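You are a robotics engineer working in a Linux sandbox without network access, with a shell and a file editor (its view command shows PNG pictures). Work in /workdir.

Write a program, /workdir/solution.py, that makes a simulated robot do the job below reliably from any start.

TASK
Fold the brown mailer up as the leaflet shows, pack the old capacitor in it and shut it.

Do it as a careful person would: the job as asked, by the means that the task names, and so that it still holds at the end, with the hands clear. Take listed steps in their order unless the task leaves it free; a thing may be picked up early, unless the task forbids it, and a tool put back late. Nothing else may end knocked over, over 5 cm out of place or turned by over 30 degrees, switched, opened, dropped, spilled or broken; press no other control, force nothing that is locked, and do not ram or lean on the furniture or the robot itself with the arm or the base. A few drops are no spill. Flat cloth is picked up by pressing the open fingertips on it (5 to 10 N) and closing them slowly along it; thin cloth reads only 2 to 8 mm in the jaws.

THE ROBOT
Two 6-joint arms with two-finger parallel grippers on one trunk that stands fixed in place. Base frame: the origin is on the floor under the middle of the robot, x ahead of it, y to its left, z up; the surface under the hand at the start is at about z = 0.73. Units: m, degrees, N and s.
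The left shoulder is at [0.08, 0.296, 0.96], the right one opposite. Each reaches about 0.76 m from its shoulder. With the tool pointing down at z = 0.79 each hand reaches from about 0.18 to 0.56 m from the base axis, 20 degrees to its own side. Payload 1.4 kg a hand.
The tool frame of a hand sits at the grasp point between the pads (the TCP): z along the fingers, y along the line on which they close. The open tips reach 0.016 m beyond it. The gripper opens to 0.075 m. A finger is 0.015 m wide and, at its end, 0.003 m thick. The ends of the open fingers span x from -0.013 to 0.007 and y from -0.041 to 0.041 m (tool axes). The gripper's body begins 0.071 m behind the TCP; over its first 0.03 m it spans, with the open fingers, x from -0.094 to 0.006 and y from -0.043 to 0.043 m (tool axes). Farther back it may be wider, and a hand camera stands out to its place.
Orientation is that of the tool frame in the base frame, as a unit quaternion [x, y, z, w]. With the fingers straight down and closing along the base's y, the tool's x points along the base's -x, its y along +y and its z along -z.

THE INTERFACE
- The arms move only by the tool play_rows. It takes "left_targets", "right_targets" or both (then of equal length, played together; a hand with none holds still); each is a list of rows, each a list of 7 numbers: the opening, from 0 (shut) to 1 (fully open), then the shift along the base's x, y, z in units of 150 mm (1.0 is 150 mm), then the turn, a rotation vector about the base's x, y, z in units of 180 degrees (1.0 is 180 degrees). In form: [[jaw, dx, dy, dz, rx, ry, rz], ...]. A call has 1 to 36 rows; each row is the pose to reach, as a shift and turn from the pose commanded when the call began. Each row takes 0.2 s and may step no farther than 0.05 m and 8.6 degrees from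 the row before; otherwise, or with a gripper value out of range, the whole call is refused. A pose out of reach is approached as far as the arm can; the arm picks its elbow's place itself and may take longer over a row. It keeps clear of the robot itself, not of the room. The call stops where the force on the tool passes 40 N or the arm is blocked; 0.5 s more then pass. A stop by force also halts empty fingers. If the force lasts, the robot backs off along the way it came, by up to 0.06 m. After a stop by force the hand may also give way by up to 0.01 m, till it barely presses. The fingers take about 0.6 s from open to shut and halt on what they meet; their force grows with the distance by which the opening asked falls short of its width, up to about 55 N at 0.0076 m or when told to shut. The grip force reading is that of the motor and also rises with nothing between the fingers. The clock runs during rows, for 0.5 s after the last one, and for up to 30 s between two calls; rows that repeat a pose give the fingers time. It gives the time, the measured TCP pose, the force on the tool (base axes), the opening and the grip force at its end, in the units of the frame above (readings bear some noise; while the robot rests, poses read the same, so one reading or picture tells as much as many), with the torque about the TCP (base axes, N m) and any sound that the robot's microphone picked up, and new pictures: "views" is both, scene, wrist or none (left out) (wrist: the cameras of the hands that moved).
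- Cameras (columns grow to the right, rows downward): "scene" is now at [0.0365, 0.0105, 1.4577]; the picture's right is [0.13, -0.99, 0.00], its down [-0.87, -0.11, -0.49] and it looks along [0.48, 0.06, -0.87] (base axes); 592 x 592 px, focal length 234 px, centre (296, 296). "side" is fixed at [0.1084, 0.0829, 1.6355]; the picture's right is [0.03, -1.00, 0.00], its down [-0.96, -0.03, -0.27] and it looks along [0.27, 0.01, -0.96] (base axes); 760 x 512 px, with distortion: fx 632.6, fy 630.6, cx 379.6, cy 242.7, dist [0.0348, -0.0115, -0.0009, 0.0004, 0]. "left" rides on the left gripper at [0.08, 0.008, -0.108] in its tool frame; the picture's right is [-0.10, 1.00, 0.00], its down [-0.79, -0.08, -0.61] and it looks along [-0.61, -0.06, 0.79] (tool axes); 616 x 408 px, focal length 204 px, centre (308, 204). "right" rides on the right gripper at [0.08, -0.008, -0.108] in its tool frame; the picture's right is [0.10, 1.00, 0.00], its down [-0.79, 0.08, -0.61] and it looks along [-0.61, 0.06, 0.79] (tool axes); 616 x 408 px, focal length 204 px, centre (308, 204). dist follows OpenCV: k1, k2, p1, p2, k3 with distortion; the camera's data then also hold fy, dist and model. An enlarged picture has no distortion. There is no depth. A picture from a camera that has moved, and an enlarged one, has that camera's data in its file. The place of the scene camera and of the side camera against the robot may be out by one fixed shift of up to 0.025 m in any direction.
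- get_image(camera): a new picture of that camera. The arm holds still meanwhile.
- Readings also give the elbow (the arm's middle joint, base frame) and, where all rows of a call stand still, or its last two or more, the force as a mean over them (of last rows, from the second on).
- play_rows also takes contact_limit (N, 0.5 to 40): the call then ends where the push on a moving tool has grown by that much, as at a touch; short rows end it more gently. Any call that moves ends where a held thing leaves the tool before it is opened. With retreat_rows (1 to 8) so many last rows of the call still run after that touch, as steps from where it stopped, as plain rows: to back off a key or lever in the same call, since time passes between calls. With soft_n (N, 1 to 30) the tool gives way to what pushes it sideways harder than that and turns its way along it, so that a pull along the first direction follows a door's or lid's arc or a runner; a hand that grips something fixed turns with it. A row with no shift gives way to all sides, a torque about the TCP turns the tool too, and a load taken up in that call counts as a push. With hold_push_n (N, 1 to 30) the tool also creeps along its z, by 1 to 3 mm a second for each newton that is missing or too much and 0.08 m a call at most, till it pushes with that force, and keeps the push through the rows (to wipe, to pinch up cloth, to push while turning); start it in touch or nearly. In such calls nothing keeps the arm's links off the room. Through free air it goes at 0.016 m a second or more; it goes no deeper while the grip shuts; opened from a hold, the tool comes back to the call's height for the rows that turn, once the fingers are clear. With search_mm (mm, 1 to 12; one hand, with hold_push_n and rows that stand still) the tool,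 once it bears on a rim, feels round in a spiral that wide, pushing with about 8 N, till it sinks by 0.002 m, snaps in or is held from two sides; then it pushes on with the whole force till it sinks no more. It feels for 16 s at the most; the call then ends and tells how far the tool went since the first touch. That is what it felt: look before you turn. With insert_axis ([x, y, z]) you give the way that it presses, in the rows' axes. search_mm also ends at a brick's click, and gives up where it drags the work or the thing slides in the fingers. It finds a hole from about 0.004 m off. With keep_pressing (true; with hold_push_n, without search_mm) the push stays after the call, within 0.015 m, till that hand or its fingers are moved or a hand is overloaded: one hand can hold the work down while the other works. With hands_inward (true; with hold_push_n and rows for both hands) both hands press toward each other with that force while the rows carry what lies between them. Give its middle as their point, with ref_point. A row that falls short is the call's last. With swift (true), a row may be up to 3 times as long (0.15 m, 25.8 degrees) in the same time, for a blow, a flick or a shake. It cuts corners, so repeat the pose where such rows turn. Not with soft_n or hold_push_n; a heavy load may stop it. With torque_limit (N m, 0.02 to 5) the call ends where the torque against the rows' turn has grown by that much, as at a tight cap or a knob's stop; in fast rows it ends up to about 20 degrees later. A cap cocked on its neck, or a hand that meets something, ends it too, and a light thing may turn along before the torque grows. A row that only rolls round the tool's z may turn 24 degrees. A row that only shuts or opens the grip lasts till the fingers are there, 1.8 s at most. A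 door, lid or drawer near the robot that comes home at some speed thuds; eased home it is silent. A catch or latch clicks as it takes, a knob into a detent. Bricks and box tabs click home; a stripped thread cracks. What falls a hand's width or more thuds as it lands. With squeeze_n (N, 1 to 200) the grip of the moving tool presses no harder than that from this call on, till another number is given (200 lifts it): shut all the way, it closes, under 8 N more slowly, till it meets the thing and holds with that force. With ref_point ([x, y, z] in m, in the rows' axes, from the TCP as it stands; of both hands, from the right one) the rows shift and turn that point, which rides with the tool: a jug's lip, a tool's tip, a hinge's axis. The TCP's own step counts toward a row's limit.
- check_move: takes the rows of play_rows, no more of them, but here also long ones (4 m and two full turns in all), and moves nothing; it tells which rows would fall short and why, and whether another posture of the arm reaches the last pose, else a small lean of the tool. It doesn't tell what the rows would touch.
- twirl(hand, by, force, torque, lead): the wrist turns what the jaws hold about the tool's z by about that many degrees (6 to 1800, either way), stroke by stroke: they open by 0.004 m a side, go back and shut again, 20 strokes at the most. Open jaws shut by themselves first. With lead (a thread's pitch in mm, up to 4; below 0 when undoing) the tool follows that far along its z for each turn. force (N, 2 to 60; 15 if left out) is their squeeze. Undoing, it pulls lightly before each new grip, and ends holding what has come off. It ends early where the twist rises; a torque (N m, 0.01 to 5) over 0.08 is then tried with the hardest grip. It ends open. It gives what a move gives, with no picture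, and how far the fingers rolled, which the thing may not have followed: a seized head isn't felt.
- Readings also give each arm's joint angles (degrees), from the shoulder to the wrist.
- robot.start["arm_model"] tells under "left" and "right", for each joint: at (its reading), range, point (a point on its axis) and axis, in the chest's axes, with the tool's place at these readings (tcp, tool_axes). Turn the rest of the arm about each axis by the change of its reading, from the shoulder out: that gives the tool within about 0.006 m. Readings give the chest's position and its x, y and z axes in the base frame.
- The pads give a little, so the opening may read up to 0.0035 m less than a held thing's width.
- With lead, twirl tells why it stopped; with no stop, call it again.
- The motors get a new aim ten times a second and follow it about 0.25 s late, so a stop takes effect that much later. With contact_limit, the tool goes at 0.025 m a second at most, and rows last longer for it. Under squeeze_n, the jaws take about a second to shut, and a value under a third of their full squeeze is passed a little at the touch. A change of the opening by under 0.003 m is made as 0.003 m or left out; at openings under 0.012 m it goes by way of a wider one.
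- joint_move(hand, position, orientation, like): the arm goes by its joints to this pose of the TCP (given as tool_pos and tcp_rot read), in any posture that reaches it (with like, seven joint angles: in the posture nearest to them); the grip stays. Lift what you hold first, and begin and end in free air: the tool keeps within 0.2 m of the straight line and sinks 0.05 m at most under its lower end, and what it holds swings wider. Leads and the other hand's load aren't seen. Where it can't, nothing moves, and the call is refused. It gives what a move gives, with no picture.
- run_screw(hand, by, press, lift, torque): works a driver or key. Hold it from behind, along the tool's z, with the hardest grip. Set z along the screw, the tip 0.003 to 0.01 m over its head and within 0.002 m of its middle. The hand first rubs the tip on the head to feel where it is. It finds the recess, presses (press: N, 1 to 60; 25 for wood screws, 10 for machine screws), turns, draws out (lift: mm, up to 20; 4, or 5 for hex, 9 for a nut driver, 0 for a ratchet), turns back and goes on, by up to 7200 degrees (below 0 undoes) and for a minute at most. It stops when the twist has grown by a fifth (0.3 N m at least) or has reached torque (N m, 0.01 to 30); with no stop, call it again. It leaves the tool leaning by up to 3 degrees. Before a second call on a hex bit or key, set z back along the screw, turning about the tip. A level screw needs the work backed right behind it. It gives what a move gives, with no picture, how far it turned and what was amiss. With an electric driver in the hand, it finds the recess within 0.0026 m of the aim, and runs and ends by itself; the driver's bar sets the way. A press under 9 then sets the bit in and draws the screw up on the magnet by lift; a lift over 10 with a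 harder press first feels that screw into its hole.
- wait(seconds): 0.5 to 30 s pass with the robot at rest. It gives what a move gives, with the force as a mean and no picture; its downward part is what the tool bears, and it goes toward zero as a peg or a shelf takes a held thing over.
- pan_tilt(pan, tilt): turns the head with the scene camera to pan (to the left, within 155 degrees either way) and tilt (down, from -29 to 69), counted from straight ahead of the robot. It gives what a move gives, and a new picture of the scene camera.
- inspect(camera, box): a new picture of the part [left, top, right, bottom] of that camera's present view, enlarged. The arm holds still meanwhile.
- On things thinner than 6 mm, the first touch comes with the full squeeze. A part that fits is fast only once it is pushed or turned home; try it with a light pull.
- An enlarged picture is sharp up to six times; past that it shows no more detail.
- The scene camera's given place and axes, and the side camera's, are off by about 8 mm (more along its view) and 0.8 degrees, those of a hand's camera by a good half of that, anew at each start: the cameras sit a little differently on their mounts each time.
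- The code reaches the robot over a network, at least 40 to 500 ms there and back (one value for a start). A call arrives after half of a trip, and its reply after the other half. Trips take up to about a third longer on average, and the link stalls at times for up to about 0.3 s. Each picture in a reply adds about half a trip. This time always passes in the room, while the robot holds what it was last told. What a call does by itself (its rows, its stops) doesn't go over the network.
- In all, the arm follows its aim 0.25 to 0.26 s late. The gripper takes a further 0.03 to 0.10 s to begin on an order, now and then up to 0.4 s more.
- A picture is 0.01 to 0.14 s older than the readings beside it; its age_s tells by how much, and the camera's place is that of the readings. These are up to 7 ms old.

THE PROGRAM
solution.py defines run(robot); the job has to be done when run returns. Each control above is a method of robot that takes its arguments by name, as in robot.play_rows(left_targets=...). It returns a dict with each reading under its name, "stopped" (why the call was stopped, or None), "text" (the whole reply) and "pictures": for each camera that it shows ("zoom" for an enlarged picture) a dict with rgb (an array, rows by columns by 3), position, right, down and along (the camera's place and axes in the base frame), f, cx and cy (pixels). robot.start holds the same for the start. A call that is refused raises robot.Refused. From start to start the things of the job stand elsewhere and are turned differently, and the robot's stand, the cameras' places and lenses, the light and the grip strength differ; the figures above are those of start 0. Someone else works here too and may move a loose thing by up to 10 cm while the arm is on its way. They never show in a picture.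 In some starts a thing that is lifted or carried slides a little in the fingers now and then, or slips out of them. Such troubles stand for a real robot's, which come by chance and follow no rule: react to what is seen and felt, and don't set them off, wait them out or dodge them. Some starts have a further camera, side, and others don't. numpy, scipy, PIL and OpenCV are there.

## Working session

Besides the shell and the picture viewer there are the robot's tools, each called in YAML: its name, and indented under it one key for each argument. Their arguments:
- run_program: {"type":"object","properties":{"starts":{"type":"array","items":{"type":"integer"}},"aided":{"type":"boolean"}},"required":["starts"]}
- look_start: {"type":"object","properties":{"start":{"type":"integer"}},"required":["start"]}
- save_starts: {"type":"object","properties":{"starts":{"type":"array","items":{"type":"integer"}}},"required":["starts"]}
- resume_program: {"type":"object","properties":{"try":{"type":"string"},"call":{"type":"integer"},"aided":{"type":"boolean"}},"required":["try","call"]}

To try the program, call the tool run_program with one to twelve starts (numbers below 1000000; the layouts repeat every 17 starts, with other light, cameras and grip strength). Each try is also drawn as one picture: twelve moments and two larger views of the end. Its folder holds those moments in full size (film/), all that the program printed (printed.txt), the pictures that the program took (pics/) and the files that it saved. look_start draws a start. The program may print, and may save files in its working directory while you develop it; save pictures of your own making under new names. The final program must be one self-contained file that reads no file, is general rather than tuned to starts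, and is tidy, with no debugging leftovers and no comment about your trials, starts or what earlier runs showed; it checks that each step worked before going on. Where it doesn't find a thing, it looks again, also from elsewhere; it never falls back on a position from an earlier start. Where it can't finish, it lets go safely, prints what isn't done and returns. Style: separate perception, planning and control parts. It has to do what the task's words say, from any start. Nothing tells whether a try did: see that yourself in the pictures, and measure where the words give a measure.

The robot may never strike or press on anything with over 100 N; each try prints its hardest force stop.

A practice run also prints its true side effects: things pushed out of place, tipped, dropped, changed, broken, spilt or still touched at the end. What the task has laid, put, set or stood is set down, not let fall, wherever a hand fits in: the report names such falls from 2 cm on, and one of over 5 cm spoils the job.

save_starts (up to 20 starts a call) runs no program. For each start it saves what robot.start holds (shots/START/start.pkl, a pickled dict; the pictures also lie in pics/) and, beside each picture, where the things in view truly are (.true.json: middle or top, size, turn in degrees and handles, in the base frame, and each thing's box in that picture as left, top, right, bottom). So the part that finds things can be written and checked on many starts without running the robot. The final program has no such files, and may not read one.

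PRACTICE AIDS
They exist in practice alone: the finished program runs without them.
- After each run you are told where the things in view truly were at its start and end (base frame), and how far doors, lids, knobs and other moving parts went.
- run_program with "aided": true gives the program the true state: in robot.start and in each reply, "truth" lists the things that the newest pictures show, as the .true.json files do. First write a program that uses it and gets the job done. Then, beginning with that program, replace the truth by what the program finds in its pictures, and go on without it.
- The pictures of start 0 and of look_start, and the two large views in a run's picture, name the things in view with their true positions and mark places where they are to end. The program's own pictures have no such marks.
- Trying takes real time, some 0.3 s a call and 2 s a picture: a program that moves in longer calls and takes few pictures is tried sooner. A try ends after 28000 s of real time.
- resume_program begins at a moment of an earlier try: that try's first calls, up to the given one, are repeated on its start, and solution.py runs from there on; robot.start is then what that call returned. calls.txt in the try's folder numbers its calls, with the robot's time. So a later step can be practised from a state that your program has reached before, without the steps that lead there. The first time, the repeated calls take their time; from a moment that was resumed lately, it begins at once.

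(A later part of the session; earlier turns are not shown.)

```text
truly, at the end (base frame, m): brown mailer middle [0.399, -0.009, 0.731], turned -89.0 degrees; old capacitor middle [0.392, -0.022, 0.749], turned -90.0 degrees; brown mailer inside top [0.403, -0.009, 0.733], turned -89.0 degrees; brown mailer right wall top middle [0.401, -0.099, 0.783], turned to 86.8 degrees (shut 90.0, open 0.0); brown mailer left wall top middle [0.397, 0.082, 0.783], turned to 81.9 degrees (shut 90.0, open 0.0); brown mailer right outer wall middle [0.401, -0.102, 0.757], turned to 89.4 degrees (shut 90.0, open 0.0); brown mailer right front ear middle [0.37, -0.099, 0.756], turned to 89.5 degrees (shut 90.0, open 0.0); brown mailer right lid wing middle [0.401, -0.091, 0.762], turned to 88.8 degrees (shut 90.0, open 0.0); brown mailer right inner wall middle [0.401, -0.095, 0.758], turned to 92.4 degrees (shut 90.0, open 0.0); brown mailer left outer wall middle [0.397, 0.085, 0.757], turned to 89.5 degrees (shut 90.0, open 0.0); brown mailer right back ear middle [0.431, -0.098, 0.755], turned to 89.5 degrees (shut 90.0, open 0.0); brown mailer left front ear middle [0.366, 0.081, 0.756], turned to 89.5 degrees (shut 90.0, open 0.0); brown mailer left lid wing middle [0.398, 0.074, 0.762], turned to 88.8 degrees (shut 90.0, open 0.0); brown mailer left inner wall middle [0.397, 0.078, 0.758], turned to 97.2 degrees (shut 90.0, open 0.0); brown mailer left back ear middle [0.427, 0.082, 0.755], turned to 89.5 degrees (shut 90.0, open 0.0); brown mailer lid middle [0.4, -0.009, 0.78], turned to 91.5 degrees (shut 90.0, open 0.0)
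truly, parts that move: brown mailer left front ear turns from 90 (shut) to 0 (open) degrees: -0 at the start, -49.8 to 158.2 on the way, 89.5 at the end; brown mailer left outer wall turns from 90 (shut) to 0 (open) degrees: -0 at the start, -0.1 to 90.7 on the way, 89.5 at the end; brown mailer front wall turns from 90 (shut) to 0 (open) degrees: 0 at the start, 0 to 155.4 on the way, 89.3 at the end; brown mailer left wall top turns from 90 (shut) to 0 (open) degrees: 0 at the start, -0.2 to 83.4 on the way, 81.9 at the end; brown mailer left inner wall turns from 90 (shut) to 0 (open) degrees: 0 at the start, -0.1 to 131.9 on the way, 97.2 at the end; brown mailer left back ear turns from 90 (shut) to 0 (open) degrees: 0 at the start, -47.7 to 157.8 on the way, 89.5 at the end; brown mailer back wall turns from 90 (shut) to 0 (open) degrees: -0 at the start, -0.1 to 154.7 on the way, 91.1 at the end; brown mailer right front ear turns from 90 (shut) to 0 (open) degrees: -0 at the start, -49.8 to 160.9 on the way, 89.5 at the end
t 1200 real 1592 dict_values([1, 4, 3, 4, 1, 4, 2, 2, 2, 1, 2, 1, 1]) fw=88 bw=92 l=92 tf=90 rfe=90 rbe=90 row=90 rwt=90 riw=90 rlw=88 lfe=90 lbe=90 low=90 lwt=90 liw=90 llw=89

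start 80: the program ran to its end; ended at 1287 s after 683 calls; force stops 0; side effects: none; picture: runs/080_start80/film.png
truly, at the start (base frame, m): brown mailer middle [0.408, -0.046, 0.731], turned -96.0 degrees; old capacitor middle [0.505, -0.298, 0.746], turned -76.0 degrees; brown mailer inside top [0.412, -0.046, 0.733], turned -96.0 degrees; brown mailer left inner wall middle [0.427, 0.129, 0.731], turned to 0.0 degrees (shut 90.0, open 0.0); brown mailer left wall top middle [0.424, 0.101, 0.731], turned to 0.0 degrees (shut 90.0, open 0.0); brown mailer left front ear middle [0.343, 0.076, 0.731], turned to -0.0 degrees (shut 90.0, open 0.0); brown mailer left outer wall middle [0.421, 0.073, 0.731], turned to -0.0 degrees (shut 90.0, open 0.0); brown mailer right inner wall middle [0.389, -0.221, 0.731], turned to 0.0 degrees (shut 90.0, open 0.0)
truly, at the end (base frame, m): brown mailer middle [0.401, -0.018, 0.731], turned -85.0 degrees; old capacitor middle [0.404, -0.004, 0.749], turned 92.0 degrees; brown mailer inside top [0.405, -0.017, 0.733], turned -85.0 degrees; brown mailer right wall top middle [0.409, -0.108, 0.783], turned to 86.6 degrees (shut 90.0, open 0.0); brown mailer right front ear middle [0.378, -0.11, 0.756], turned to 89.5 degrees (shut 90.0, open 0.0); brown mailer right outer wall middle [0.409, -0.111, 0.757], turned to 89.4 degrees (shut 90.0, open 0.0); brown mailer right lid wing middle [0.408, -0.1, 0.762], turned to 88.8 degrees (shut 90.0, open 0.0); brown mailer right inner wall middle [0.408, -0.104, 0.758], turned to 92.5 degrees (shut 90.0, open 0.0); brown mailer right back ear middle [0.439, -0.105, 0.755], turned to 89.5 degrees (shut 90.0, open 0.0); brown mailer front wall middle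 [0.346, -0.023, 0.757], turned to 89.3 degrees (shut 90.0, open 0.0); brown mailer lid middle [0.401, -0.018, 0.78], turned to 91.5 degrees (shut 90.0, open 0.0); brown mailer tuck flap middle [0.35, -0.023, 0.756], turned to 88.0 degrees (shut 90.0, open 0.0); brown mailer left wall top middle [0.392, 0.072, 0.783], turned to 85.7 degrees (shut 90.0, open 0.0); brown mailer left outer wall middle [0.392, 0.075, 0.757], turned to 89.5 degrees (shut 90.0, open 0.0); brown mailer left back ear middle [0.422, 0.075, 0.755], turned to 89.5 degrees (shut 90.0, open 0.0); brown mailer left inner wall middle [0.393, 0.068, 0.758], turned to 93.5 degrees (shut 90.0, open 0.0)
truly, parts that move: brown mailer left inner wall turns from 90 (shut) to 0 (open) degrees: 0 at the start, 0 to 137.2 on the way, 93.5 at the end; brown mailer left wall top turns from 90 (shut) to 0 (open) degrees: 0 at the start, -1.7 to 87.1 on the way, 85.7 at the end; brown mailer left front ear turns from 90 (shut) to 0 (open) degrees: -0 at the start, -78.4 to 159.1 on the way, 89.5 at the end; brown mailer left outer wall turns from 90 (shut) to 0 (open) degrees: -0 at the start, -0.1 to 90.7 on the way, 89.5 at the end; brown mailer right inner wall turns from 90 (shut) to 0 (open) degrees: 0 at the start, -0.1 to 138.5 on the way, 92.5 at the end; brown mailer right wall top turns from 90 (shut) to 0 (open) degrees: 0 at the start, -1.4 to 88.1 on the way, 86.6 at the end; brown mailer right front ear turns from 90 (shut) to 0 (open) degrees: -0 at the start, -78.4 to 164.4 on the way, 89.5 at the end; brown mailer right outer wall turns from 90 (shut) to 0 (open) degrees: -0 at the start, -1.1 to 91.9 on the way, 89.4 at the end
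t 1286 real 1787 dict_values([1, 4, 4, 4, 1, 4, 1, 2, 3, 1, 2, 1, 1]) fw=89 bw=92 l=91 tf=98 rfe=90 rbe=90 row=89 rwt=90 riw=90 rlw=86 lfe=90 lbe=90 low=90 lwt=90 liw=90 llw=87
```

```bash
cd /workdir; cat s.sh; ./s.sh 080_start82 | cut -c1-260; grep -n 'FAILED\|tight\|poor fit\|TRUE\|CAN OFF\|hidden\|seeking' runs/080_*/log.txt | cut -c1-190 | sed 's/runs.080_start//; s/.log.txt//' | grep -v ':   = ' | head -70
```

```text
#!/bin/bash
# s.sh run : one line per step
python3 - "$@" <<'P'
import sys,re
for d in sys.argv[1:]:
    print('==',d);prev={};o='';pos=None
    for l in open(f'/workdir/runs/{d}/log.txt'):
        l=l.rstrip()
        if l.startswith('##'): w=l.split();o=f"{w[-2]} {w[1][:4]} {w[3][:5] if w[3]!='call' else ''}"
        elif l.startswith(('stroke','slide')): m=re.search(r'(left|right).*score (-?\d+)',l);o+=f' {m[1][0]}{m[2]}'
        elif l.startswith('FAILED'): o+=' !'+l[7:47]
        elif l.startswith('  tight'): o+=' T'
        elif l.startswith('   ='):
            m=re.match(r'   = (\S+),(\S+) yaw (\S+)',l);p=[float(x) for x in m.groups()];A={k:int(v) for k,v in re.findall(r'(\w+)=(-?\d+)',l)}
            o+=' '+' '.join(f'{k}={A.get(k,0)}' for k in dict.fromkeys([*A,*prev]) if abs(A.get(k,0)-prev.get(k,0))>3)
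            if not pos or abs(p[0]-pos[0])+abs(p[1]-pos[1])>7 or abs(p[2]-pos[2])>2.5: o+=f' @{p[0]:.0f},{p[1]:.0f},{p[2]:.0f}'
            print(o,end=' | ');prev=A;pos=p;o=''
    print(o)
P
== 080_start82
  @372,158,-68 | 62 movi capac  | 81 curl flap l4 fw=24 | 96 curl flap l4 fw=57 | 111 slid maile l7  @402,-32,-134 | 125 curl flap l6 liw=28 | 140 slid maile l10  | 153 slid maile l10  | 166 slid maile l10  | 179 slid maile l10  | 192 slid maile l10  | 205 sli
69:101:FAILED the finger slipped off the flap
69:187:  tight {'press': '3,91,134,27,45'}
69:213:  tight {'press': '2,91,134,20,45'}
69:236:FAILED the capacitor is not where it was
70:161:  tight {'press': '3,91,130,28,45'}
70:188:  tight {'press': '3,91,128,21,45'}
71:176:  tight {'press': '2,91,131,28,45'}
71:202:  tight {'press': '2,91,131,19,45'}
72:92:FAILED the finger slipped off the flap
72:171:  tight {'press': '1,91,131,28,45'}
72:197:  tight {'press': '3,91,135,21,45'}
73:162:  tight {'press': '1,91,130,28,45'}
73:188:  tight {'press': '2,91,131,20,45'}
73:210:FAILED the capacitor slipped out of the jaws
75:168:  tight {'press': '2,91,132,27,45'}
75:194:  tight {'press': '2,91,130,22,45'}
77:26:FAILED left hand out of reach, approached as far as the arm can: row 16 (row 16: the arm would meet the robot's body; short by 0.013 m and 3.0 degrees)
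77:32:FAILED right hand out of reach, approached as far as the arm can: row 12 (row 12: the arm would meet the robot's body; short by 0.022 m and 4.0 degrees)
77:100:FAILED right hand out of reach, approached as far as the arm can: row 16 (row 16: the arm would meet the robot's body; short by 0.003 m and 0.0 degrees)
77:188:  tight {'press': '3,91,138,27,45'}
77:214:  tight {'press': '2,91,137,18,45'}
78:12:FAILED the capacitor slipped out of the jaws
78:121:FAILED stopped in row 15 (left hand): the force on the tool passed its limit at 40 N (the readings are from after the stop); the commanded pose is now the measur
78:184:  tight {'press': '1,91,134,27,45'}
78:210:  tight {'press': '1,91,133,21,45'}
78:233:FAILED the capacitor is not where it was
80:108:   (can hidden)
80:115:   (can hidden)
80:124:   (can hidden)
80:133:   (can hidden)
80:142:   (can hidden)
80:151:   (can hidden)
80:154:  tight {'in': '2,134,160,23,139'}
80:160:   (can hidden)
80:169:   (can hidden)
80:172:  tight {'press': '0,91,131,28,45'}
80:232:FAILED the tabs did not click
80:233:   (can hidden)
80:236:  tight {'press': '0,91,128,27,45'}
80:254:   (can hidden)
80:263:   (can hidden)
80:266:  tight {'press': '1,91,131,16,45'}
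80:282:   (can hidden)
80:289:   (can hidden)
83:16:FAILED left hand out of reach, approached as far as the arm can: row 16 (row 16: the arm would meet the robot's body; short by 0.005 m and 1.0 degrees)
83:151:  tight {'in': '1,132,156,23,141'}
83:167:  tight {'press': '0,91,130,28,45'}
83:193:  tight {'press': '2,91,135,19,45'}
84:171:  tight {'press': '1,91,132,27,45'}
84:212:  tight {'press': '2,91,133,19,45'}
```

View /workdir/runs/080_start72/film.png

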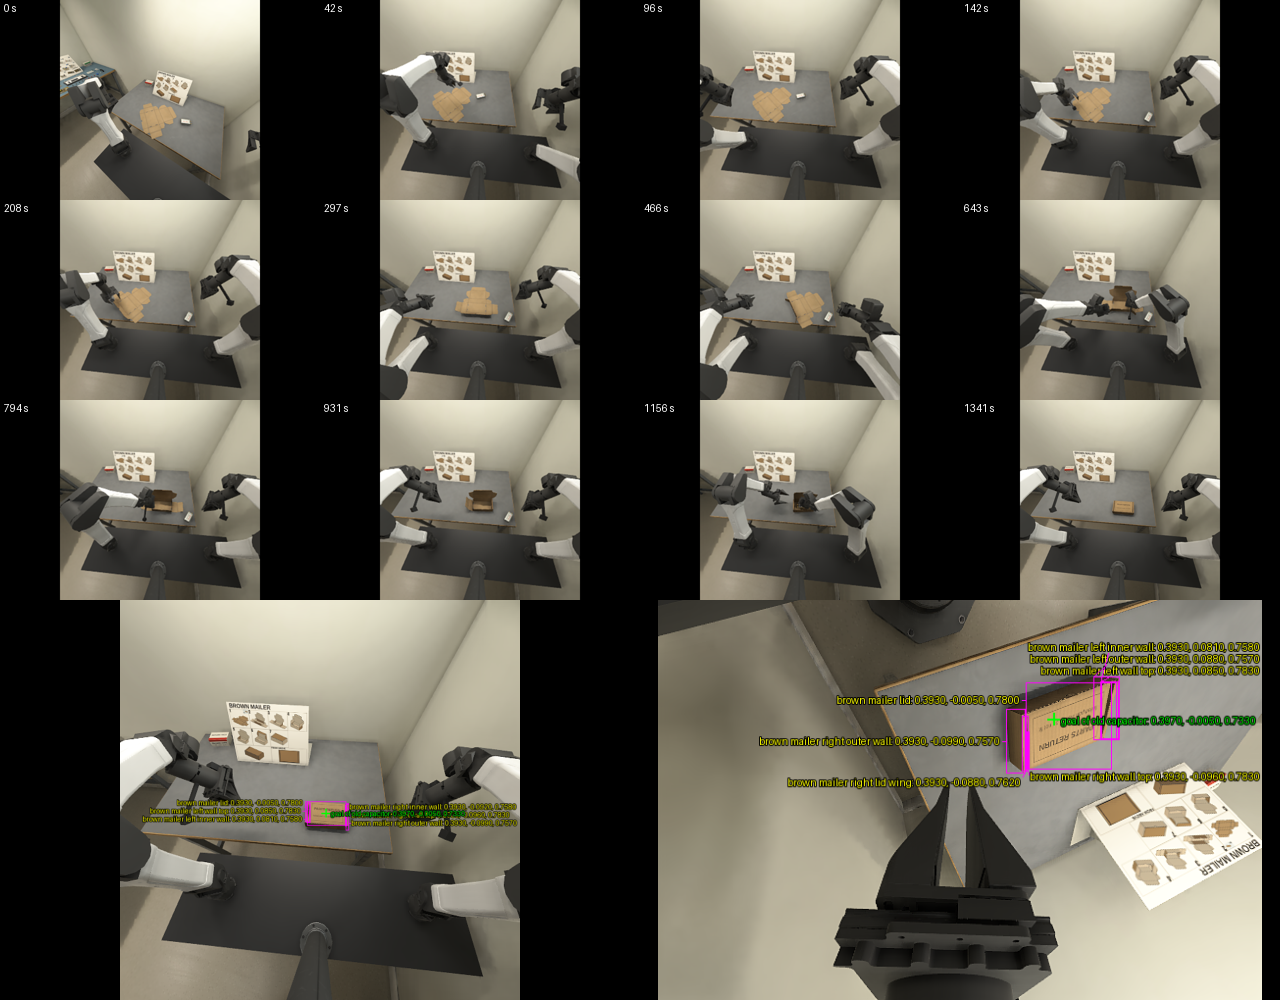

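```bash
cd /workdir; grep -v '^    ' runs/080_start82/log.txt | cut -c1-200 | head -32; echo; sed -n 112,124p runs/080_start78/log.txt | cut -c1-250; echo; sed -n 8,16p runs/080_start78/log.txt | cut -c1-200;  sed -n 228,240p runs/080_start78/log.txt | cut -c1-200; echo; sed -n 205,218p runs/080_start73/log.txt | cut -c1-200; echo;  sed -n 232,244p runs/080_start69/log.txt | cut -c1-200
```

```text
left 4 views
right 7 views
arms rms 0.65 max 1.7 [-12.4 -20.4   0.7] [[-0.2, -0.1, 0.2, 3.9, 0.4, 0.1, 13.7, -3.0, -5.4], [-0.2, 0.1, -0.2, 1.7, -0.2, -1.0, 3.4, 1.5, -2.4]]
gauge -3.4,-0.4,0.0 -0.2
room 200 -398 [([400.0, -25.0], -135), ([388.0, 40.0], -151), ([420.0, 0.0], -90)]
   = 372,158 yaw -68.1 can 277,-113 3  call 62 #0 ag 0.74
parking 12
## moving the capacitor aside call 62 @91
park (0, 20, 1) [ 294. -334.] 0
   label 0.92 ('-2.0,0.0,0.0', 0)
   = 372,158 yaw -68.1 can 296,-337 1  call 81 #1 ag 0.74
bring [400. -25.] -135 0
## curling a flap call 81 @119
stroke front 0->0 left [ 45. -54.] -30 1 score 4
   confirm 0.93 0.93 0 0
   = 374,159 yaw -68.2 can 296,-337 1 fw=24 call 96 #2 ag 0.73
bring [400. -25.] -135 0
## curling a flap call 96 @149
stroke front 24->0 left [ 45. -54.] -30 1 score 4
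   confirm 0.90 0.90 0 0
   = 374,159 yaw -68.3 can 296,-337 1 fw=57 call 111 #3 ag 0.73
bring [400. -25.] -135 5
## sliding the mailer call 111 @178
slide front left [-45. -54.] -20 1 score 7 to [400. -25.] -135
   confirm 0.96 0.96 0 0
   = 402,-32 yaw -133.9 can 296,-337 1 fw=58 call 125 #4 ag 0.91
## curling a flap call 125 @214
stroke ('top', -1) -1->0 left [-148.    0.] 20 -1 score 6
   confirm 0.96 0.96 0 0
   = 402,-32 yaw -133.8 can 296,-337 1 fw=58 liw=28 call 140 #5 ag 0.88
bring [400. -25.] -135 8
## sliding the mailer call 140 @243

   crease p 2,13,32 e 10,-2,13 F -4,-9,-22 | bw=151 rbe=-34 lbe=-34 @601
   crease p 3,10,29 e 11,-3,13 F -4,-9,-26 | bw=155 l=-2 rbe=-49 lbe=-49 @602
   crease p 3,8,24 e 11,-6,8 F -3,-9,-26 | fw=81 bw=161 l=-10 rbe=-70 lbe=-70 @603
   out p 22,124,95 e 2,1,-1 F 0,1,1 | fw=76 bw=94 l=-0 rbe=-37 lbe=-37 @608
   = 450,21 yaw -148.6 can 460,-313 0 fw=76 bw=93 tf=24 rfe=-24 rbe=-36 riw=64 lfe=-25 lbe=-36 liw=26 call 288 #13 ag 0.87
bring [420.   0.] -90 0
## sliding the mailer call 288 @618
slide front left [ 45. -54.] 0 1 score 1 to [420.   0.] -90
   confirm 0.81 0.81 0 0
FAILED stopped in row 15 (left hand): the force on the tool passed its limit at 40 N (the readings are from after the stop); the commanded pose is now the measured one
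   = 451,20 yaw -148.6 can 460,-313 0 fw=80 bw=85 tf=49 rfe=-25 rbe=-36 riw=64 lfe=-26 lbe=-37 liw=27 call 302 #14 ag 0.90
bring [420.   0.] -90 3
## sliding the mailer call 302 @647

## moving the capacitor aside call 62 @113
park (0, 0, -1) [ 458. -312.] 180
   label 0.91 ('0.0,2.0,0.0', 0)
   (left the tool)
FAILED the capacitor slipped out of the jaws
   = 467,165 yaw -117.4 can 475,-172 131  call 83 #1 ag 0.91
parking 4
## moving the capacitor aside call 83 @151
park (0, 0, -1) [ 458. -312.] 180
   out p -85,12,124 e 1,-1,-1 F 0,-1,1 w 70 |  box -4,2,2 y-2 t0 @1138
   = 422,10 yaw -91.1 can 460,-313 0 fw=89 bw=89 tf=45 rfe=90 rbe=90 row=90 rwt=90 riw=90 lfe=90 lbe=90 low=90 lwt=90 liw=90 call 532 #25 ag 0.92 TRUE lwt=78 liw=101
## packing the capacitor call 532 @1151
pack 180 (0, 0, 1) 9
   label 0.23 None
FAILED the capacitor is not where it was
   = 422,10 yaw -91.1 can 529,-292 1 fw=89 bw=89 tf=45 rfe=90 rbe=90 row=89 rwt=90 riw=90 lfe=90 lbe=90 low=90 lwt=90 liw=90 call 543 #26 ag 0.89 TRUE lwt=78 liw=101
## packing the capacitor call 543 @1166
pack 180 (0, -10, 1) 8
   label 0.91 ('0.0,-1.0,0.0', 0)
   confirm 0.92 0.92 0 0
over p 1,-12,93 e 1,0,0 F 0,-1,4 w 52 | bw=89 @1195
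down p 1,-1,29 e 1,-2,2 F 0,1,-4 w 52 |  @1198

   = 420,11 yaw -87.7 can 455,-235 0 fw=88 bw=89 tf=55 rfe=90 rbe=90 row=90 rwt=90 riw=90 lfe=90 lbe=90 low=90 lwt=90 liw=90 call 474 #22 ag 0.83 TRUE lwt=78 liw=101
## packing the capacitor call 474 @1042
pack 180 (0, 0, 1) 9
   label 0.89 ('2.0,0.0,0.0', 0)
   (left the tool)
FAILED the capacitor slipped out of the jaws
   = 420,11 yaw -87.8 can 469,-237 175 fw=88 bw=89 tf=55 rfe=90 rbe=90 row=90 rwt=90 riw=90 lfe=90 lbe=90 low=90 lwt=90 liw=90 call 495 #23 ag 0.77 TRUE lwt=78 liw=101
## packing the capacitor call 495 @1080
pack 0 (0, 0, -1) 9
   label 0.88 ('-2.0,0.0,0.0', 0)
   confirm 0.63 0.63 0 0
over p 0,-11,93 e 0,0,0 F 0,0,3 w 52 |  @1112
down p -1,-1,25 e -1,-2,-2 F 0,0,-1 w 52 |  @1114
   = 419,12 yaw -88.1 can 425,12 92 fw=87 bw=89 tf=54 rfe=90 rbe=90 row=90 rwt=90 riw=90 lfe=90 lbe=90 low=90 lwt=90 liw=90 call 518 #24 ag 0.83 TRUE lwt=78 liw=101

   = 422,5 yaw 271.1 can 366,-302 0 fw=88 bw=89 tf=24 rfe=90 rbe=90 row=90 rwt=90 riw=90 lfe=90 lbe=90 low=90 lwt=90 liw=90 call 522 #25 ag 0.87 TRUE lwt=78 liw=101
## packing the capacitor call 522 @1047
pack 180 (0, 0, 1) 9
   label 0.33 None
FAILED the capacitor is not where it was
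   = 422,5 yaw 271.1 can 436,-289 1 fw=88 bw=89 tf=24 rfe=90 rbe=90 row=89 rwt=90 riw=90 lfe=90 lbe=90 low=90 lwt=90 liw=90 call 533 #26 ag 0.84 TRUE lwt=78 liw=101
## packing the capacitor call 533 @1060
pack 180 (0, 0, 1) 9
   label 0.87 ('0.0,-1.0,0.0', 0)
   confirm 0.70 0.70 0 0
over p -1,-12,93 e -1,0,0 F 0,0,4 w 52 |  @1086
down p 2,2,26 e 2,0,-1 F 0,0,0 w 52 |  @1088
   = 422,5 yaw 271.1 can 426,4 91 fw=88 bw=88 tf=24 rfe=90 rbe=90 row=89 rwt=90 riw=90 lfe=90 lbe=90 low=90 lwt=90 liw=90 call 555 #27 ag 0.82 TRUE lwt=78 liw=101
```

```bash
cd /workdir; for s in 72 77 69 78; do echo == $s; awk '/folding the wings/{p=1} /folding the tuck/{p=0} p' runs/080_start$s/log.txt | grep '^##\|^   =\|clamp\|push\|   out\|fitted\|hold' | cut -c1-175 | sed 's/can [^ ]* [^ ]* fw.* l=/l=/; s/rfe.*rlw/rlw/; s/lfe.*llw/llw/'; done
```

```text
== 72
## folding the wings call 512 @1032
  fitted 6->6 
   hold p 2,7,45 e -2,3,6 F 1,-1,-17 |  @1042
   push p -39,76,120 e 3,16,21 F 6,-2,-3 w 31 | l=16 tf=20 llw=16 @1059
   clamp p -45,66,110 e -3,8,10 F 0,-1,-1 w 14 | l=14 llw=14 @1063
   out p -126,75,123 e -3,9,4 F -1,-3,1 w 70 | l=4 llw=4 box -2,-7,1 y4 t0 @1067
   = 417,8 yaw -85.2 l=6 tf=17 rfe=90 rbe=90 row=90 rwt=90 riw=90 llw=5 call 538 #25 ag 0.76 TRUE lwt=79 liw=100
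## folding the wings call 538 @1078
  fitted -0->5 [[0, 0, 0], [16, 0, 16], [16, 0, 0], [0, 0, 0]]
   hold p 1,9,45 e -2,4,5 F 1,-2,-16 | tf=17 @1089
   push p -38,67,111 e 4,14,11 F 3,-2,0 w 30 | l=14 llw=35 box 11,-4,1 y1 t0 @1105
   clamp p -41,58,105 e 1,6,6 F 0,-1,0 w 14 | l=9 box 11,-4,1 y1 t0 @1109
   out p -124,59,120 e -1,2,0 F -1,-1,1 w 70 | fw=90 l=6 box 11,-4,1 y1 t0 @1113
   = 415,-3 yaw -83.6 l=6 tf=17 rfe=90 rbe=90 row=90 rwt=90 riw=90 llw=36 call 563 #26 ag 0.82 TRUE lwt=79 liw=100
## folding the wings call 563 @1124
  fitted -5->6 [[16, -8, 8], [16, 0, 8], [16, 0, 0], [0, 0, 0]]
   hold p 1,9,44 e -1,3,4 F 1,-1,-16 |  @1135
   push p -36,50,105 e 6,-2,5 F 4,0,0 w 28 | l=5 llw=146 @1147
   clamp p -37,49,104 e 5,-1,5 F -3,-1,1 w 14 | llw=165 @1152
   out p -123,57,119 e -1,-1,-1 F -1,-1,1 w 70 | llw=89 @1156
   = 415,-3 yaw -83.6 l=5 tf=17 rfe=90 rbe=90 row=90 rwt=90 riw=90 llw=90 call 585 #27 ag 0.75 TRUE lwt=79 liw=100
## folding the wings call 585 @1168
  fitted 4->5 [[0, 8, 0], [0, 8, 0], [0, 0, 0], [0, 0, 0]]
   hold p 7,6,44 e 5,0,4 F -1,0,-18 |  @1178
   push p 68,74,99 e 26,20,-1 F -13,-2,-3 w 29 | l=13 rlw=32 box -18,0,1 y-0 t0 @1194
   clamp p 41,63,110 e -1,11,10 F 1,-2,-1 w 14 | l=11 rlw=30 box -18,0,1 y-0 t0 @1198
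   out p 126,60,117 e 1,0,1 F 1,-1,0 w 70 | l=6 box -13,-7,1 y-5 t0 @1202
   = 406,9 yaw -89.4 l=7 tf=17 rlw=31 llw=90 call 610 #28 ag 0.89 TRUE lwt=79 li
## folding the wings call 610 @1213
  fitted 4->6 [[16, 8, 0], [0, 0, 8], [16, 8, 0], [-16, 0, 0]]
   hold p 4,7,42 e 2,1,3 F -2,-3,-15 |  @1224
   push p 35,49,103 e -7,-3,4 F -3,0,0 w 30 | l=5 rlw=143 @1237
   clamp p 38,48,103 e -4,-2,3 F 2,0,0 w 13 | rlw=168 @1242
   out p 125,55,117 e 2,0,-2 F 1,0,1 w 70 | rlw=89 @1246
   = 406,9 yaw -89.4 l=4 tf=18 rlw=88 llw=90 call 633 #29 ag 0.83 TRUE lwt=79 li
== 77
## folding the wings call 559 @1037
  fitted 1->5 [[0, 0, 8], [16, 8, 16], [16, 0, 0], [0, 0, 0]]
   hold p -4,1,42 e -7,-2,3 F 2,-2,-15 |  @1044
   push p -33,68,115 e 9,8,16 F 4,-2,-2 w 29 | l=17 tf=21 @1063
   clamp p -38,60,104 e 4,2,5 F -1,-1,-1 w 14 | l=12 @1067
   out p -125,64,114 e 0,-1,-1 F -1,-1,1 w 70 | l=5 llw=12 box -3,-6,1 y3 t0 @1071
   = 422,3 yaw -84.0 l=5 lwt=78 liw
## folding the wings call 585 @1082
  fitted -3->6 [[16, -8, 8], [16, 8, 8], [16, 0, 0], [0, 0, 0]]
   hold p -3,3,43 e -7,-1,3 F 2,-2,-16 | tf=20 @1090
   push p -36,66,108 e 6,12,8 F 3,-2,0 w 30 | l=15 llw=29 box 24,-2,1 y4 t0 @1105
   clamp p -38,56,105 e 4,3,6 F -2,-1,0 w 14 | l=8 box 24,-2,1 y4 t0 @1109
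   out p -125,61,115 e 0,-1,-2 F -2,-1,1 w 70 | l=6 box 21,-6,1 y6 t0 @1113
   = 419,-20 yaw -77.3 l=7 tf=19 rfe=90 rbe=90 row=90 rwt=90 riw=90 llw=29 call 609 #29 ag 0.73 TRUE lwt=78 liw=
## folding the wings call 609 @1125
  fitted -18->6 [[24, 0, 20], [40, 0, 16], [32, 0, 16], [0, 0, 0]]
   hold p -1,8,42 e -2,1,3 F 1,-1,-17 |  @1132
   push p -36,49,104 e 6,-3,5 F 5,1,-1 w 28 | l=6 llw=148 @1147
   clamp p -37,47,103 e 5,-2,3 F -1,1,-1 w 14 | l=9 llw=165 box -12,-9,1 y-16 t0 @1155
   out p -120,59,125 e 2,0,4 F -2,0,1 w 70 | l=7 llw=95 box -12,-9,1 y-16 t0 @1159
   = 408,-11 yaw -92.5 l=7 tf=19 rfe=90 rbe=90 row=90 rwt=90 riw=90 llw=94 call 637 #30 ag 0.83 TRUE lwt=78 liw=
## folding the wings call 637 @1172
  fitted -2->6 [[16, 8, 8], [16, 8, 8], [16, 8, 8], [-16, -8, 8]]
   hold p 13,18,45 e 5,1,5 F -2,-2,-16 |  @1179
   push p 37,49,102 e -5,-2,2 F -3,-1,-1 w 30 | rlw=142 @1197
   clamp p 38,47,102 e -4,-2,3 F 1,0,0 w 12 | rlw=168 lwt=78 @1201
   out p 126,58,114 e 0,0,-2 F 2,-1,0 w 70 | rlw=87 @1205
   = 408,-11 yaw -92.5 l=6 tf=20 rlw=88 llw=94 call 663 #31 ag 0.84 TRUE lwt=
== 69
## folding the wings call 555 @1097
  fitted 7->7 
   hold p -6,2,41 e -7,-2,2 F 3,-3,-14 |  @1107
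   push p -39,75,117 e 3,14,18 F 5,-2,-2 w 30 | l=17 tf=21 llw=17 @1123
   clamp p -40,67,108 e 2,8,9 F -2,-2,-1 w 14 | l=13 tf=18 llw=14 @1127
   out p -124,71,120 e -1,4,1 F -1,-2,2 w 70 | l=9 llw=9 box 1,-9,1 y13 t0 @1131
   = 413,4 yaw 284.3 l=8 tf=18 rfe=90 rbe=90 row=89 rwt=90 riw=90 llw=6 call 581 #28 ag 0.78 TRUE lwt=78 liw=101
## folding the wings call 581 @1142
  fitted -11->6 [[24, 0, 12], [40, 0, 16], [32, 0, 16], [0, 0, 0]]
   hold p -3,6,42 e -5,2,3 F 2,-3,-15 | l=6 llw=6 @1152
   push p -45,74,109 e -3,22,9 F 8,-2,-3 w 30 | llw=31 box 24,-6,1 y-6 t0 @1167
   clamp p -49,64,102 e -7,13,3 F 2,-2,-1 w 14 | l=9 box 24,-6,1 y-6 t0 @1171
   out p -122,60,121 e 0,-1,0 F -2,-1,2 w 70 | l=5 box 24,-6,1 y-6 t0 @1175
   = 413,-21 yaw 278.6 l=7 tf=18 rfe=90 rbe=90 row=89 rwt=90 riw=90 llw=30 call 606 #29 ag 0.81 TRUE lwt=79
## folding the wings call 606 @1186
  fitted -7->5 [[16, -8, 8], [16, -8, 8], [16, 0, 0], [0, 0, 0]]
   hold p -10,4,41 e -6,-1,2 F 2,-2,-15 |  @1196
   push p -34,51,104 e 8,-2,4 F 2,0,1 w 30 | l=4 llw=144 @1209
   clamp p -38,49,103 e 4,-2,3 F -2,0,1 w 12 | l=6 llw=167 @1213
   out p -118,58,121 e 1,-1,-2 F -4,-2,2 w 70 | llw=89 @1217
   = 413,-21 yaw 278.6 l=6 tf=19 rfe=90 rbe=90 row=89 rwt=90 riw=90 llw=90 call 629 #30 ag 0.80 TRUE lwt=79
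## folding the wings call 629 @1229
  fitted 7->7 
   hold p 2,4,45 e 6,0,6 F 0,0,-19 |  @1239
   push p 35,53,101 e -7,-2,1 F -3,0,1 w 30 | l=4 rlw=141 @1254
   clamp p 34,51,102 e -8,-2,3 F 1,0,0 w 13 | rlw=168 @1258
   out p 122,60,120 e -1,0,1 F 1,-1,0 w 70 | rlw=89 @1262
   = 413,-21 yaw 278.7 l=5 tf=19 rlw=88 llw=90 call 654 #31 ag 0.85 TRUE lwt=
== 78
## folding the wings call 564 @1207
  fitted 7->7 
   hold p -1,7,44 e -3,2,5 F 2,-3,-15 |  @1218
   push p -42,80,120 e 0,19,21 F 6,-2,-3 w 30 | l=14 tf=28 llw=14 @1236
   clamp p -42,67,109 e 0,8,10 F 0,-1,-1 w 14 | l=13 tf=36 @1240
   out p -126,74,123 e -3,7,4 F -1,-2,1 w 70 | l=4 llw=5 box -1,-7,1 y5 t0 @1244
   = 416,11 yaw -85.9 l=5 tf=27 rfe=90 rbe=90 row=89 rwt=90 riw=90 llw=7 call 590 #28 ag 0.85 TRUE lwt=78 liw=101
## folding the wings call 590 @1255
  fitted 4->6 [[24, 0, 4], [8, -16, 8], [16, 8, 0], [-16, 0, 0]]
   hold p 1,7,44 e -2,2,4 F 1,-2,-16 | tf=25 @1267
   push p -35,51,103 e 7,-4,3 F 2,0,1 w 27 | l=5 llw=148 @1284
   clamp p -38,51,103 e 4,-2,4 F -2,0,0 w 12 | llw=168 @1288
   out p -119,58,124 e -2,-1,-1 F -1,-1,2 w 70 | l=3 llw=89 @1293
   = 416,11 yaw -85.9 l=4 tf=26 rfe=90 rbe=90 row=89 rwt=90 riw=90 llw=89 call 615 #29 ag 0.89 TRUE lwt=78 liw=101
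## folding the wings call 615 @1305
  fitted 5->5 
   hold p 5,6,44 e 4,1,5 F 0,-1,-18 |  @1316
   push p 45,76,108 e 3,20,8 F -6,-4,-1 w 29 | l=17 rlw=26 @1332
   clamp p 44,63,104 e 2,8,4 F 0,-1,0 w 14 | l=14 @1338
   out p 125,62,120 e 2,-1,1 F 0,0,0 w 70 | l=6 box -3,-8,1 y-5 t0 @1342
   = 408,12 yaw -90.6 l=7 tf=25 rlw=26 llw=88 call 639 #30 ag 0.84 TRUE lwt=78 
## folding the wings call 639 @1354
  fitted 4->5 [[32, 0, 0], [16, 0, 8], [16, 0, 0], [-16, 0, 0]]
   hold p 4,7,44 e 2,1,4 F -1,-2,-16 |  @1367
   push p 33,51,104 e -9,-2,5 F -3,0,0 w 30 | l=4 rlw=144 @1383
   clamp p 35,47,104 e -7,-3,5 F 2,0,0 w 12 | l=7 rlw=169 @1388
   out p 122,57,118 e -1,-2,-2 F 1,0,2 w 70 | rlw=91 @1392
   = 408,12 yaw -90.5 l=6 tf=26 rlw=90 llw=88 call 663 #31 ag 0.72 TRUE lwt=78 
```

```bash
cd /workdir; for s in 72 69 70 83; do echo == $s; awk '/folding the wings/{p=1;n++} /folding the tuck/{p=0} p&&n<=2' runs/080_start$s/log.txt | grep '^##\|swing\|   in \|push' | cut -c1-140; done
```

```text
== 72
## folding the wings call 512 @1032
   in p -112,61,96 e -1,-3,-4 F 2,1,0 w 40 | bw=90 l=0 llw=2 @1048
   swing 12 4.2 p -109,45,99 e 1,-6,0 F 2,-1,-1 w 40 | bw=92 l=6 llw=11 @1051
   swing 25 3.5 p -109,41,98 e -1,-3,-1 F 4,-2,-1 w 40 | l=9 llw=15 @1052
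   swing 38 3.2 p -107,41,99 e -3,2,0 F 4,-3,-1 w 40 |  @1053
   swing 51 3.7 p -103,40,100 e -3,4,1 F 5,-3,-1 w 40 | llw=19 @1054
   swing 64 4.3 p -96,41,102 e -2,7,3 F 5,-3,-1 w 40 | l=12 llw=16 @1055
   swing 77 4.9 p -89,43,104 e 0,9,4 F 5,-3,-1 w 40 | llw=14 @1056
   swing 90 5.2 p -82,45,106 e 1,11,6 F 5,-2,-1 w 40 | llw=12 @1057
   push p -39,76,120 e 3,16,21 F 6,-2,-3 w 31 | l=16 tf=20 llw=16 @1059
## folding the wings call 538 @1078
   in p -110,53,96 e 0,-1,-3 F 2,1,-1 w 40 |  @1095
   swing 19 4.2 p -109,37,96 e 0,-4,-2 F 2,-3,-2 w 40 | l=13 llw=18 @1098
   swing 33 3.7 p -107,33,95 e -2,-1,-2 F 4,-3,-2 w 40 | llw=27 @1099
   swing 47 3.6 p -103,27,94 e -2,-3,-2 F 4,-2,-1 w 40 | llw=44 @1100
   swing 62 3.5 p -95,25,96 e 0,-2,0 F 5,-1,-1 w 40 | l=10 llw=62 @1101
   swing 76 3.3 p -90,30,100 e -1,3,4 F 5,-1,-2 w 40 | llw=68 @1102
   swing 90 3.5 p -87,35,100 e -4,7,2 F 7,0,-2 w 40 | llw=70 @1103
   push p -38,67,111 e 4,14,11 F 3,-2,0 w 30 | l=14 llw=35 box 11,-4,1 y1 t0 @1105
== 69
## folding the wings call 555 @1097
   in p -109,61,93 e 2,-3,-6 F 0,0,0 w 40 |  @1112
   swing 12 4.2 p -109,46,98 e 1,-5,-2 F 1,-3,0 w 40 | bw=92 l=6 llw=11 @1115
   swing 25 3.5 p -108,42,97 e -1,-3,-2 F 3,-3,-1 w 40 | l=9 llw=15 @1116
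   swing 38 3.2 p -106,42,98 e -2,2,-1 F 4,-3,-1 w 40 |  @1117
   swing 51 3.6 p -102,41,100 e -2,5,1 F 4,-3,-1 w 40 | l=11 llw=17 @1118
   swing 64 4.2 p -96,42,102 e -1,8,3 F 4,-4,-1 w 40 | llw=15 @1119
   swing 77 4.8 p -90,44,103 e -1,10,3 F 5,-3,-1 w 40 |  @1120
   swing 90 5.1 p -80,46,106 e 4,11,6 F 4,-2,0 w 40 | llw=12 @1121
   push p -39,75,117 e 3,14,18 F 5,-2,-2 w 30 | l=17 tf=21 llw=17 @1123
## folding the wings call 581 @1142
   in p -112,50,98 e -1,-2,-1 F 1,0,-1 w 40 |  @1157
   swing 20 4.2 p -107,37,97 e 1,-2,-1 F 1,-3,-1 w 40 | l=14 llw=19 @1161
   swing 34 3.9 p -105,30,95 e 1,-3,-1 F 2,-3,-1 w 40 | llw=34 @1162
   swing 48 3.6 p -100,24,94 e 1,-5,-1 F 2,-2,0 w 40 | l=12 llw=53 @1163
   swing 62 3.0 p -94,26,97 e 1,0,2 F 2,-2,-1 w 40 | llw=59 @1164
   swing 76 2.9 p -90,31,98 e 0,6,2 F 4,-2,-2 w 40 | llw=64 @1165
   swing 90 3.1 p -85,42,99 e -2,15,2 F 5,-3,-2 w 40 | l=13 llw=44 @1166
   push p -45,74,109 e -3,22,9 F 8,-2,-3 w 30 | llw=31 box 24,-6,1 y-6 t0 @1167
== 70
## folding the wings call 494 @985
   in p -109,61,96 e 1,-1,-4 F 1,0,0 w 40 | bw=90 l=1 llw=4 @1000
   swing 16 4.2 p -109,45,100 e 1,-3,1 F 2,-2,-1 w 40 | bw=92 l=8 llw=14 @1003
   swing 30 3.8 p -108,41,99 e -2,0,1 F 4,-3,-1 w 40 | l=10 llw=20 @1004
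   swing 45 3.9 p -102,33,98 e 0,-3,0 F 5,-2,-1 w 40 | l=8 llw=45 @1005
   swing 60 3.6 p -94,30,98 e 3,-4,0 F 4,-1,-1 w 40 | l=5 llw=69 @1006
   swing 75 3.1 p -89,31,99 e 1,-1,0 F 4,0,-1 w 40 | llw=79 @1007
   swing 90 2.9 p -84,35,100 e -1,1,1 F 4,0,-1 w 40 | l=2 llw=90 @1008
   push p -31,57,103 e 11,-2,3 F 1,0,0 w 30 | l=-0 llw=140 @1010
## folding the wings call 523 @1034
   in p 111,59,97 e 1,0,-3 F -1,0,0 w 40 | rlw=3 @1050
   swing 16 4.2 p 109,44,99 e 0,-1,0 F -3,-2,-1 w 40 | l=8 rlw=14 @1053
   swing 31 4.0 p 106,34,97 e 0,-4,-1 F -3,-3,-1 w 40 | rlw=32 @1054
   swing 46 3.6 p 103,31,97 e 1,-3,-1 F -5,-1,-1 w 40 | rlw=44 @1054
   swing 61 3.4 p 96,27,98 e 0,-4,0 F -5,0,-1 w 40 | l=4 rlw=62 @1055
   swing 75 3.2 p 90,30,100 e 0,0,1 F -5,0,-1 w 40 | rlw=70 @1056
   swing 90 3.2 p 84,32,100 e 1,1,1 F -5,0,-1 w 40 | rlw=83 @1057
   push p 37,56,102 e -5,-2,2 F -4,0,-1 w 30 | l=0 rlw=139 @1059
== 83
## folding the wings call 507 @897
   in p -112,61,97 e -1,-2,-2 F 2,1,-1 w 40 | bw=90 llw=2 @912
   swing 16 4.2 p -109,45,98 e 0,-4,-1 F 2,-2,-1 w 40 | fw=89 bw=92 l=7 llw=12 @915
   swing 31 3.7 p -109,40,97 e -2,-2,-2 F 4,-3,-1 w 40 | l=10 llw=20 @916
   swing 45 3.7 p -106,38,97 e -4,1,-2 F 6,-2,-1 w 40 | llw=26 @917
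   swing 60 4.1 p -97,32,97 e -1,-3,-2 F 5,-1,0 w 40 | l=6 llw=55 @918
   swing 75 4.0 p -90,32,98 e 0,-1,-1 F 5,0,-1 w 40 | llw=71 @918
   swing 90 4.0 p -86,41,101 e -3,6,1 F 6,-1,-1 w 40 | l=4 llw=77 @919
   push p -36,56,100 e 6,-4,1 F 3,0,0 w 28 | l=-0 llw=143 @921
## folding the wings call 532 @941
   in p 111,58,95 e 0,-2,-4 F -1,0,1 w 40 | rlw=3 @956
   swing 16 4.2 p 109,45,100 e 0,-2,1 F -2,-2,-1 w 40 | l=8 rlw=13 @959
   swing 31 4.0 p 108,39,98 e 2,-1,0 F -4,-2,-1 w 40 | l=10 rlw=23 @960
   swing 46 4.0 p 102,33,97 e 0,-2,-1 F -5,-1,-1 w 40 | l=7 rlw=44 @960
   swing 60 3.8 p 94,29,97 e -2,-4,-2 F -4,-1,0 w 40 | l=6 rlw=68 @961
   swing 75 3.3 p 87,28,99 e -2,-3,0 F -4,0,0 w 40 | l=3 rlw=83 @962
   swing 90 2.9 p 82,31,99 e -1,-2,-1 F -3,0,-1 w 40 | l=1 rlw=96 @963
   push p 31,56,104 e -11,-3,5 F -2,0,0 w 30 | rlw=140 @965
```

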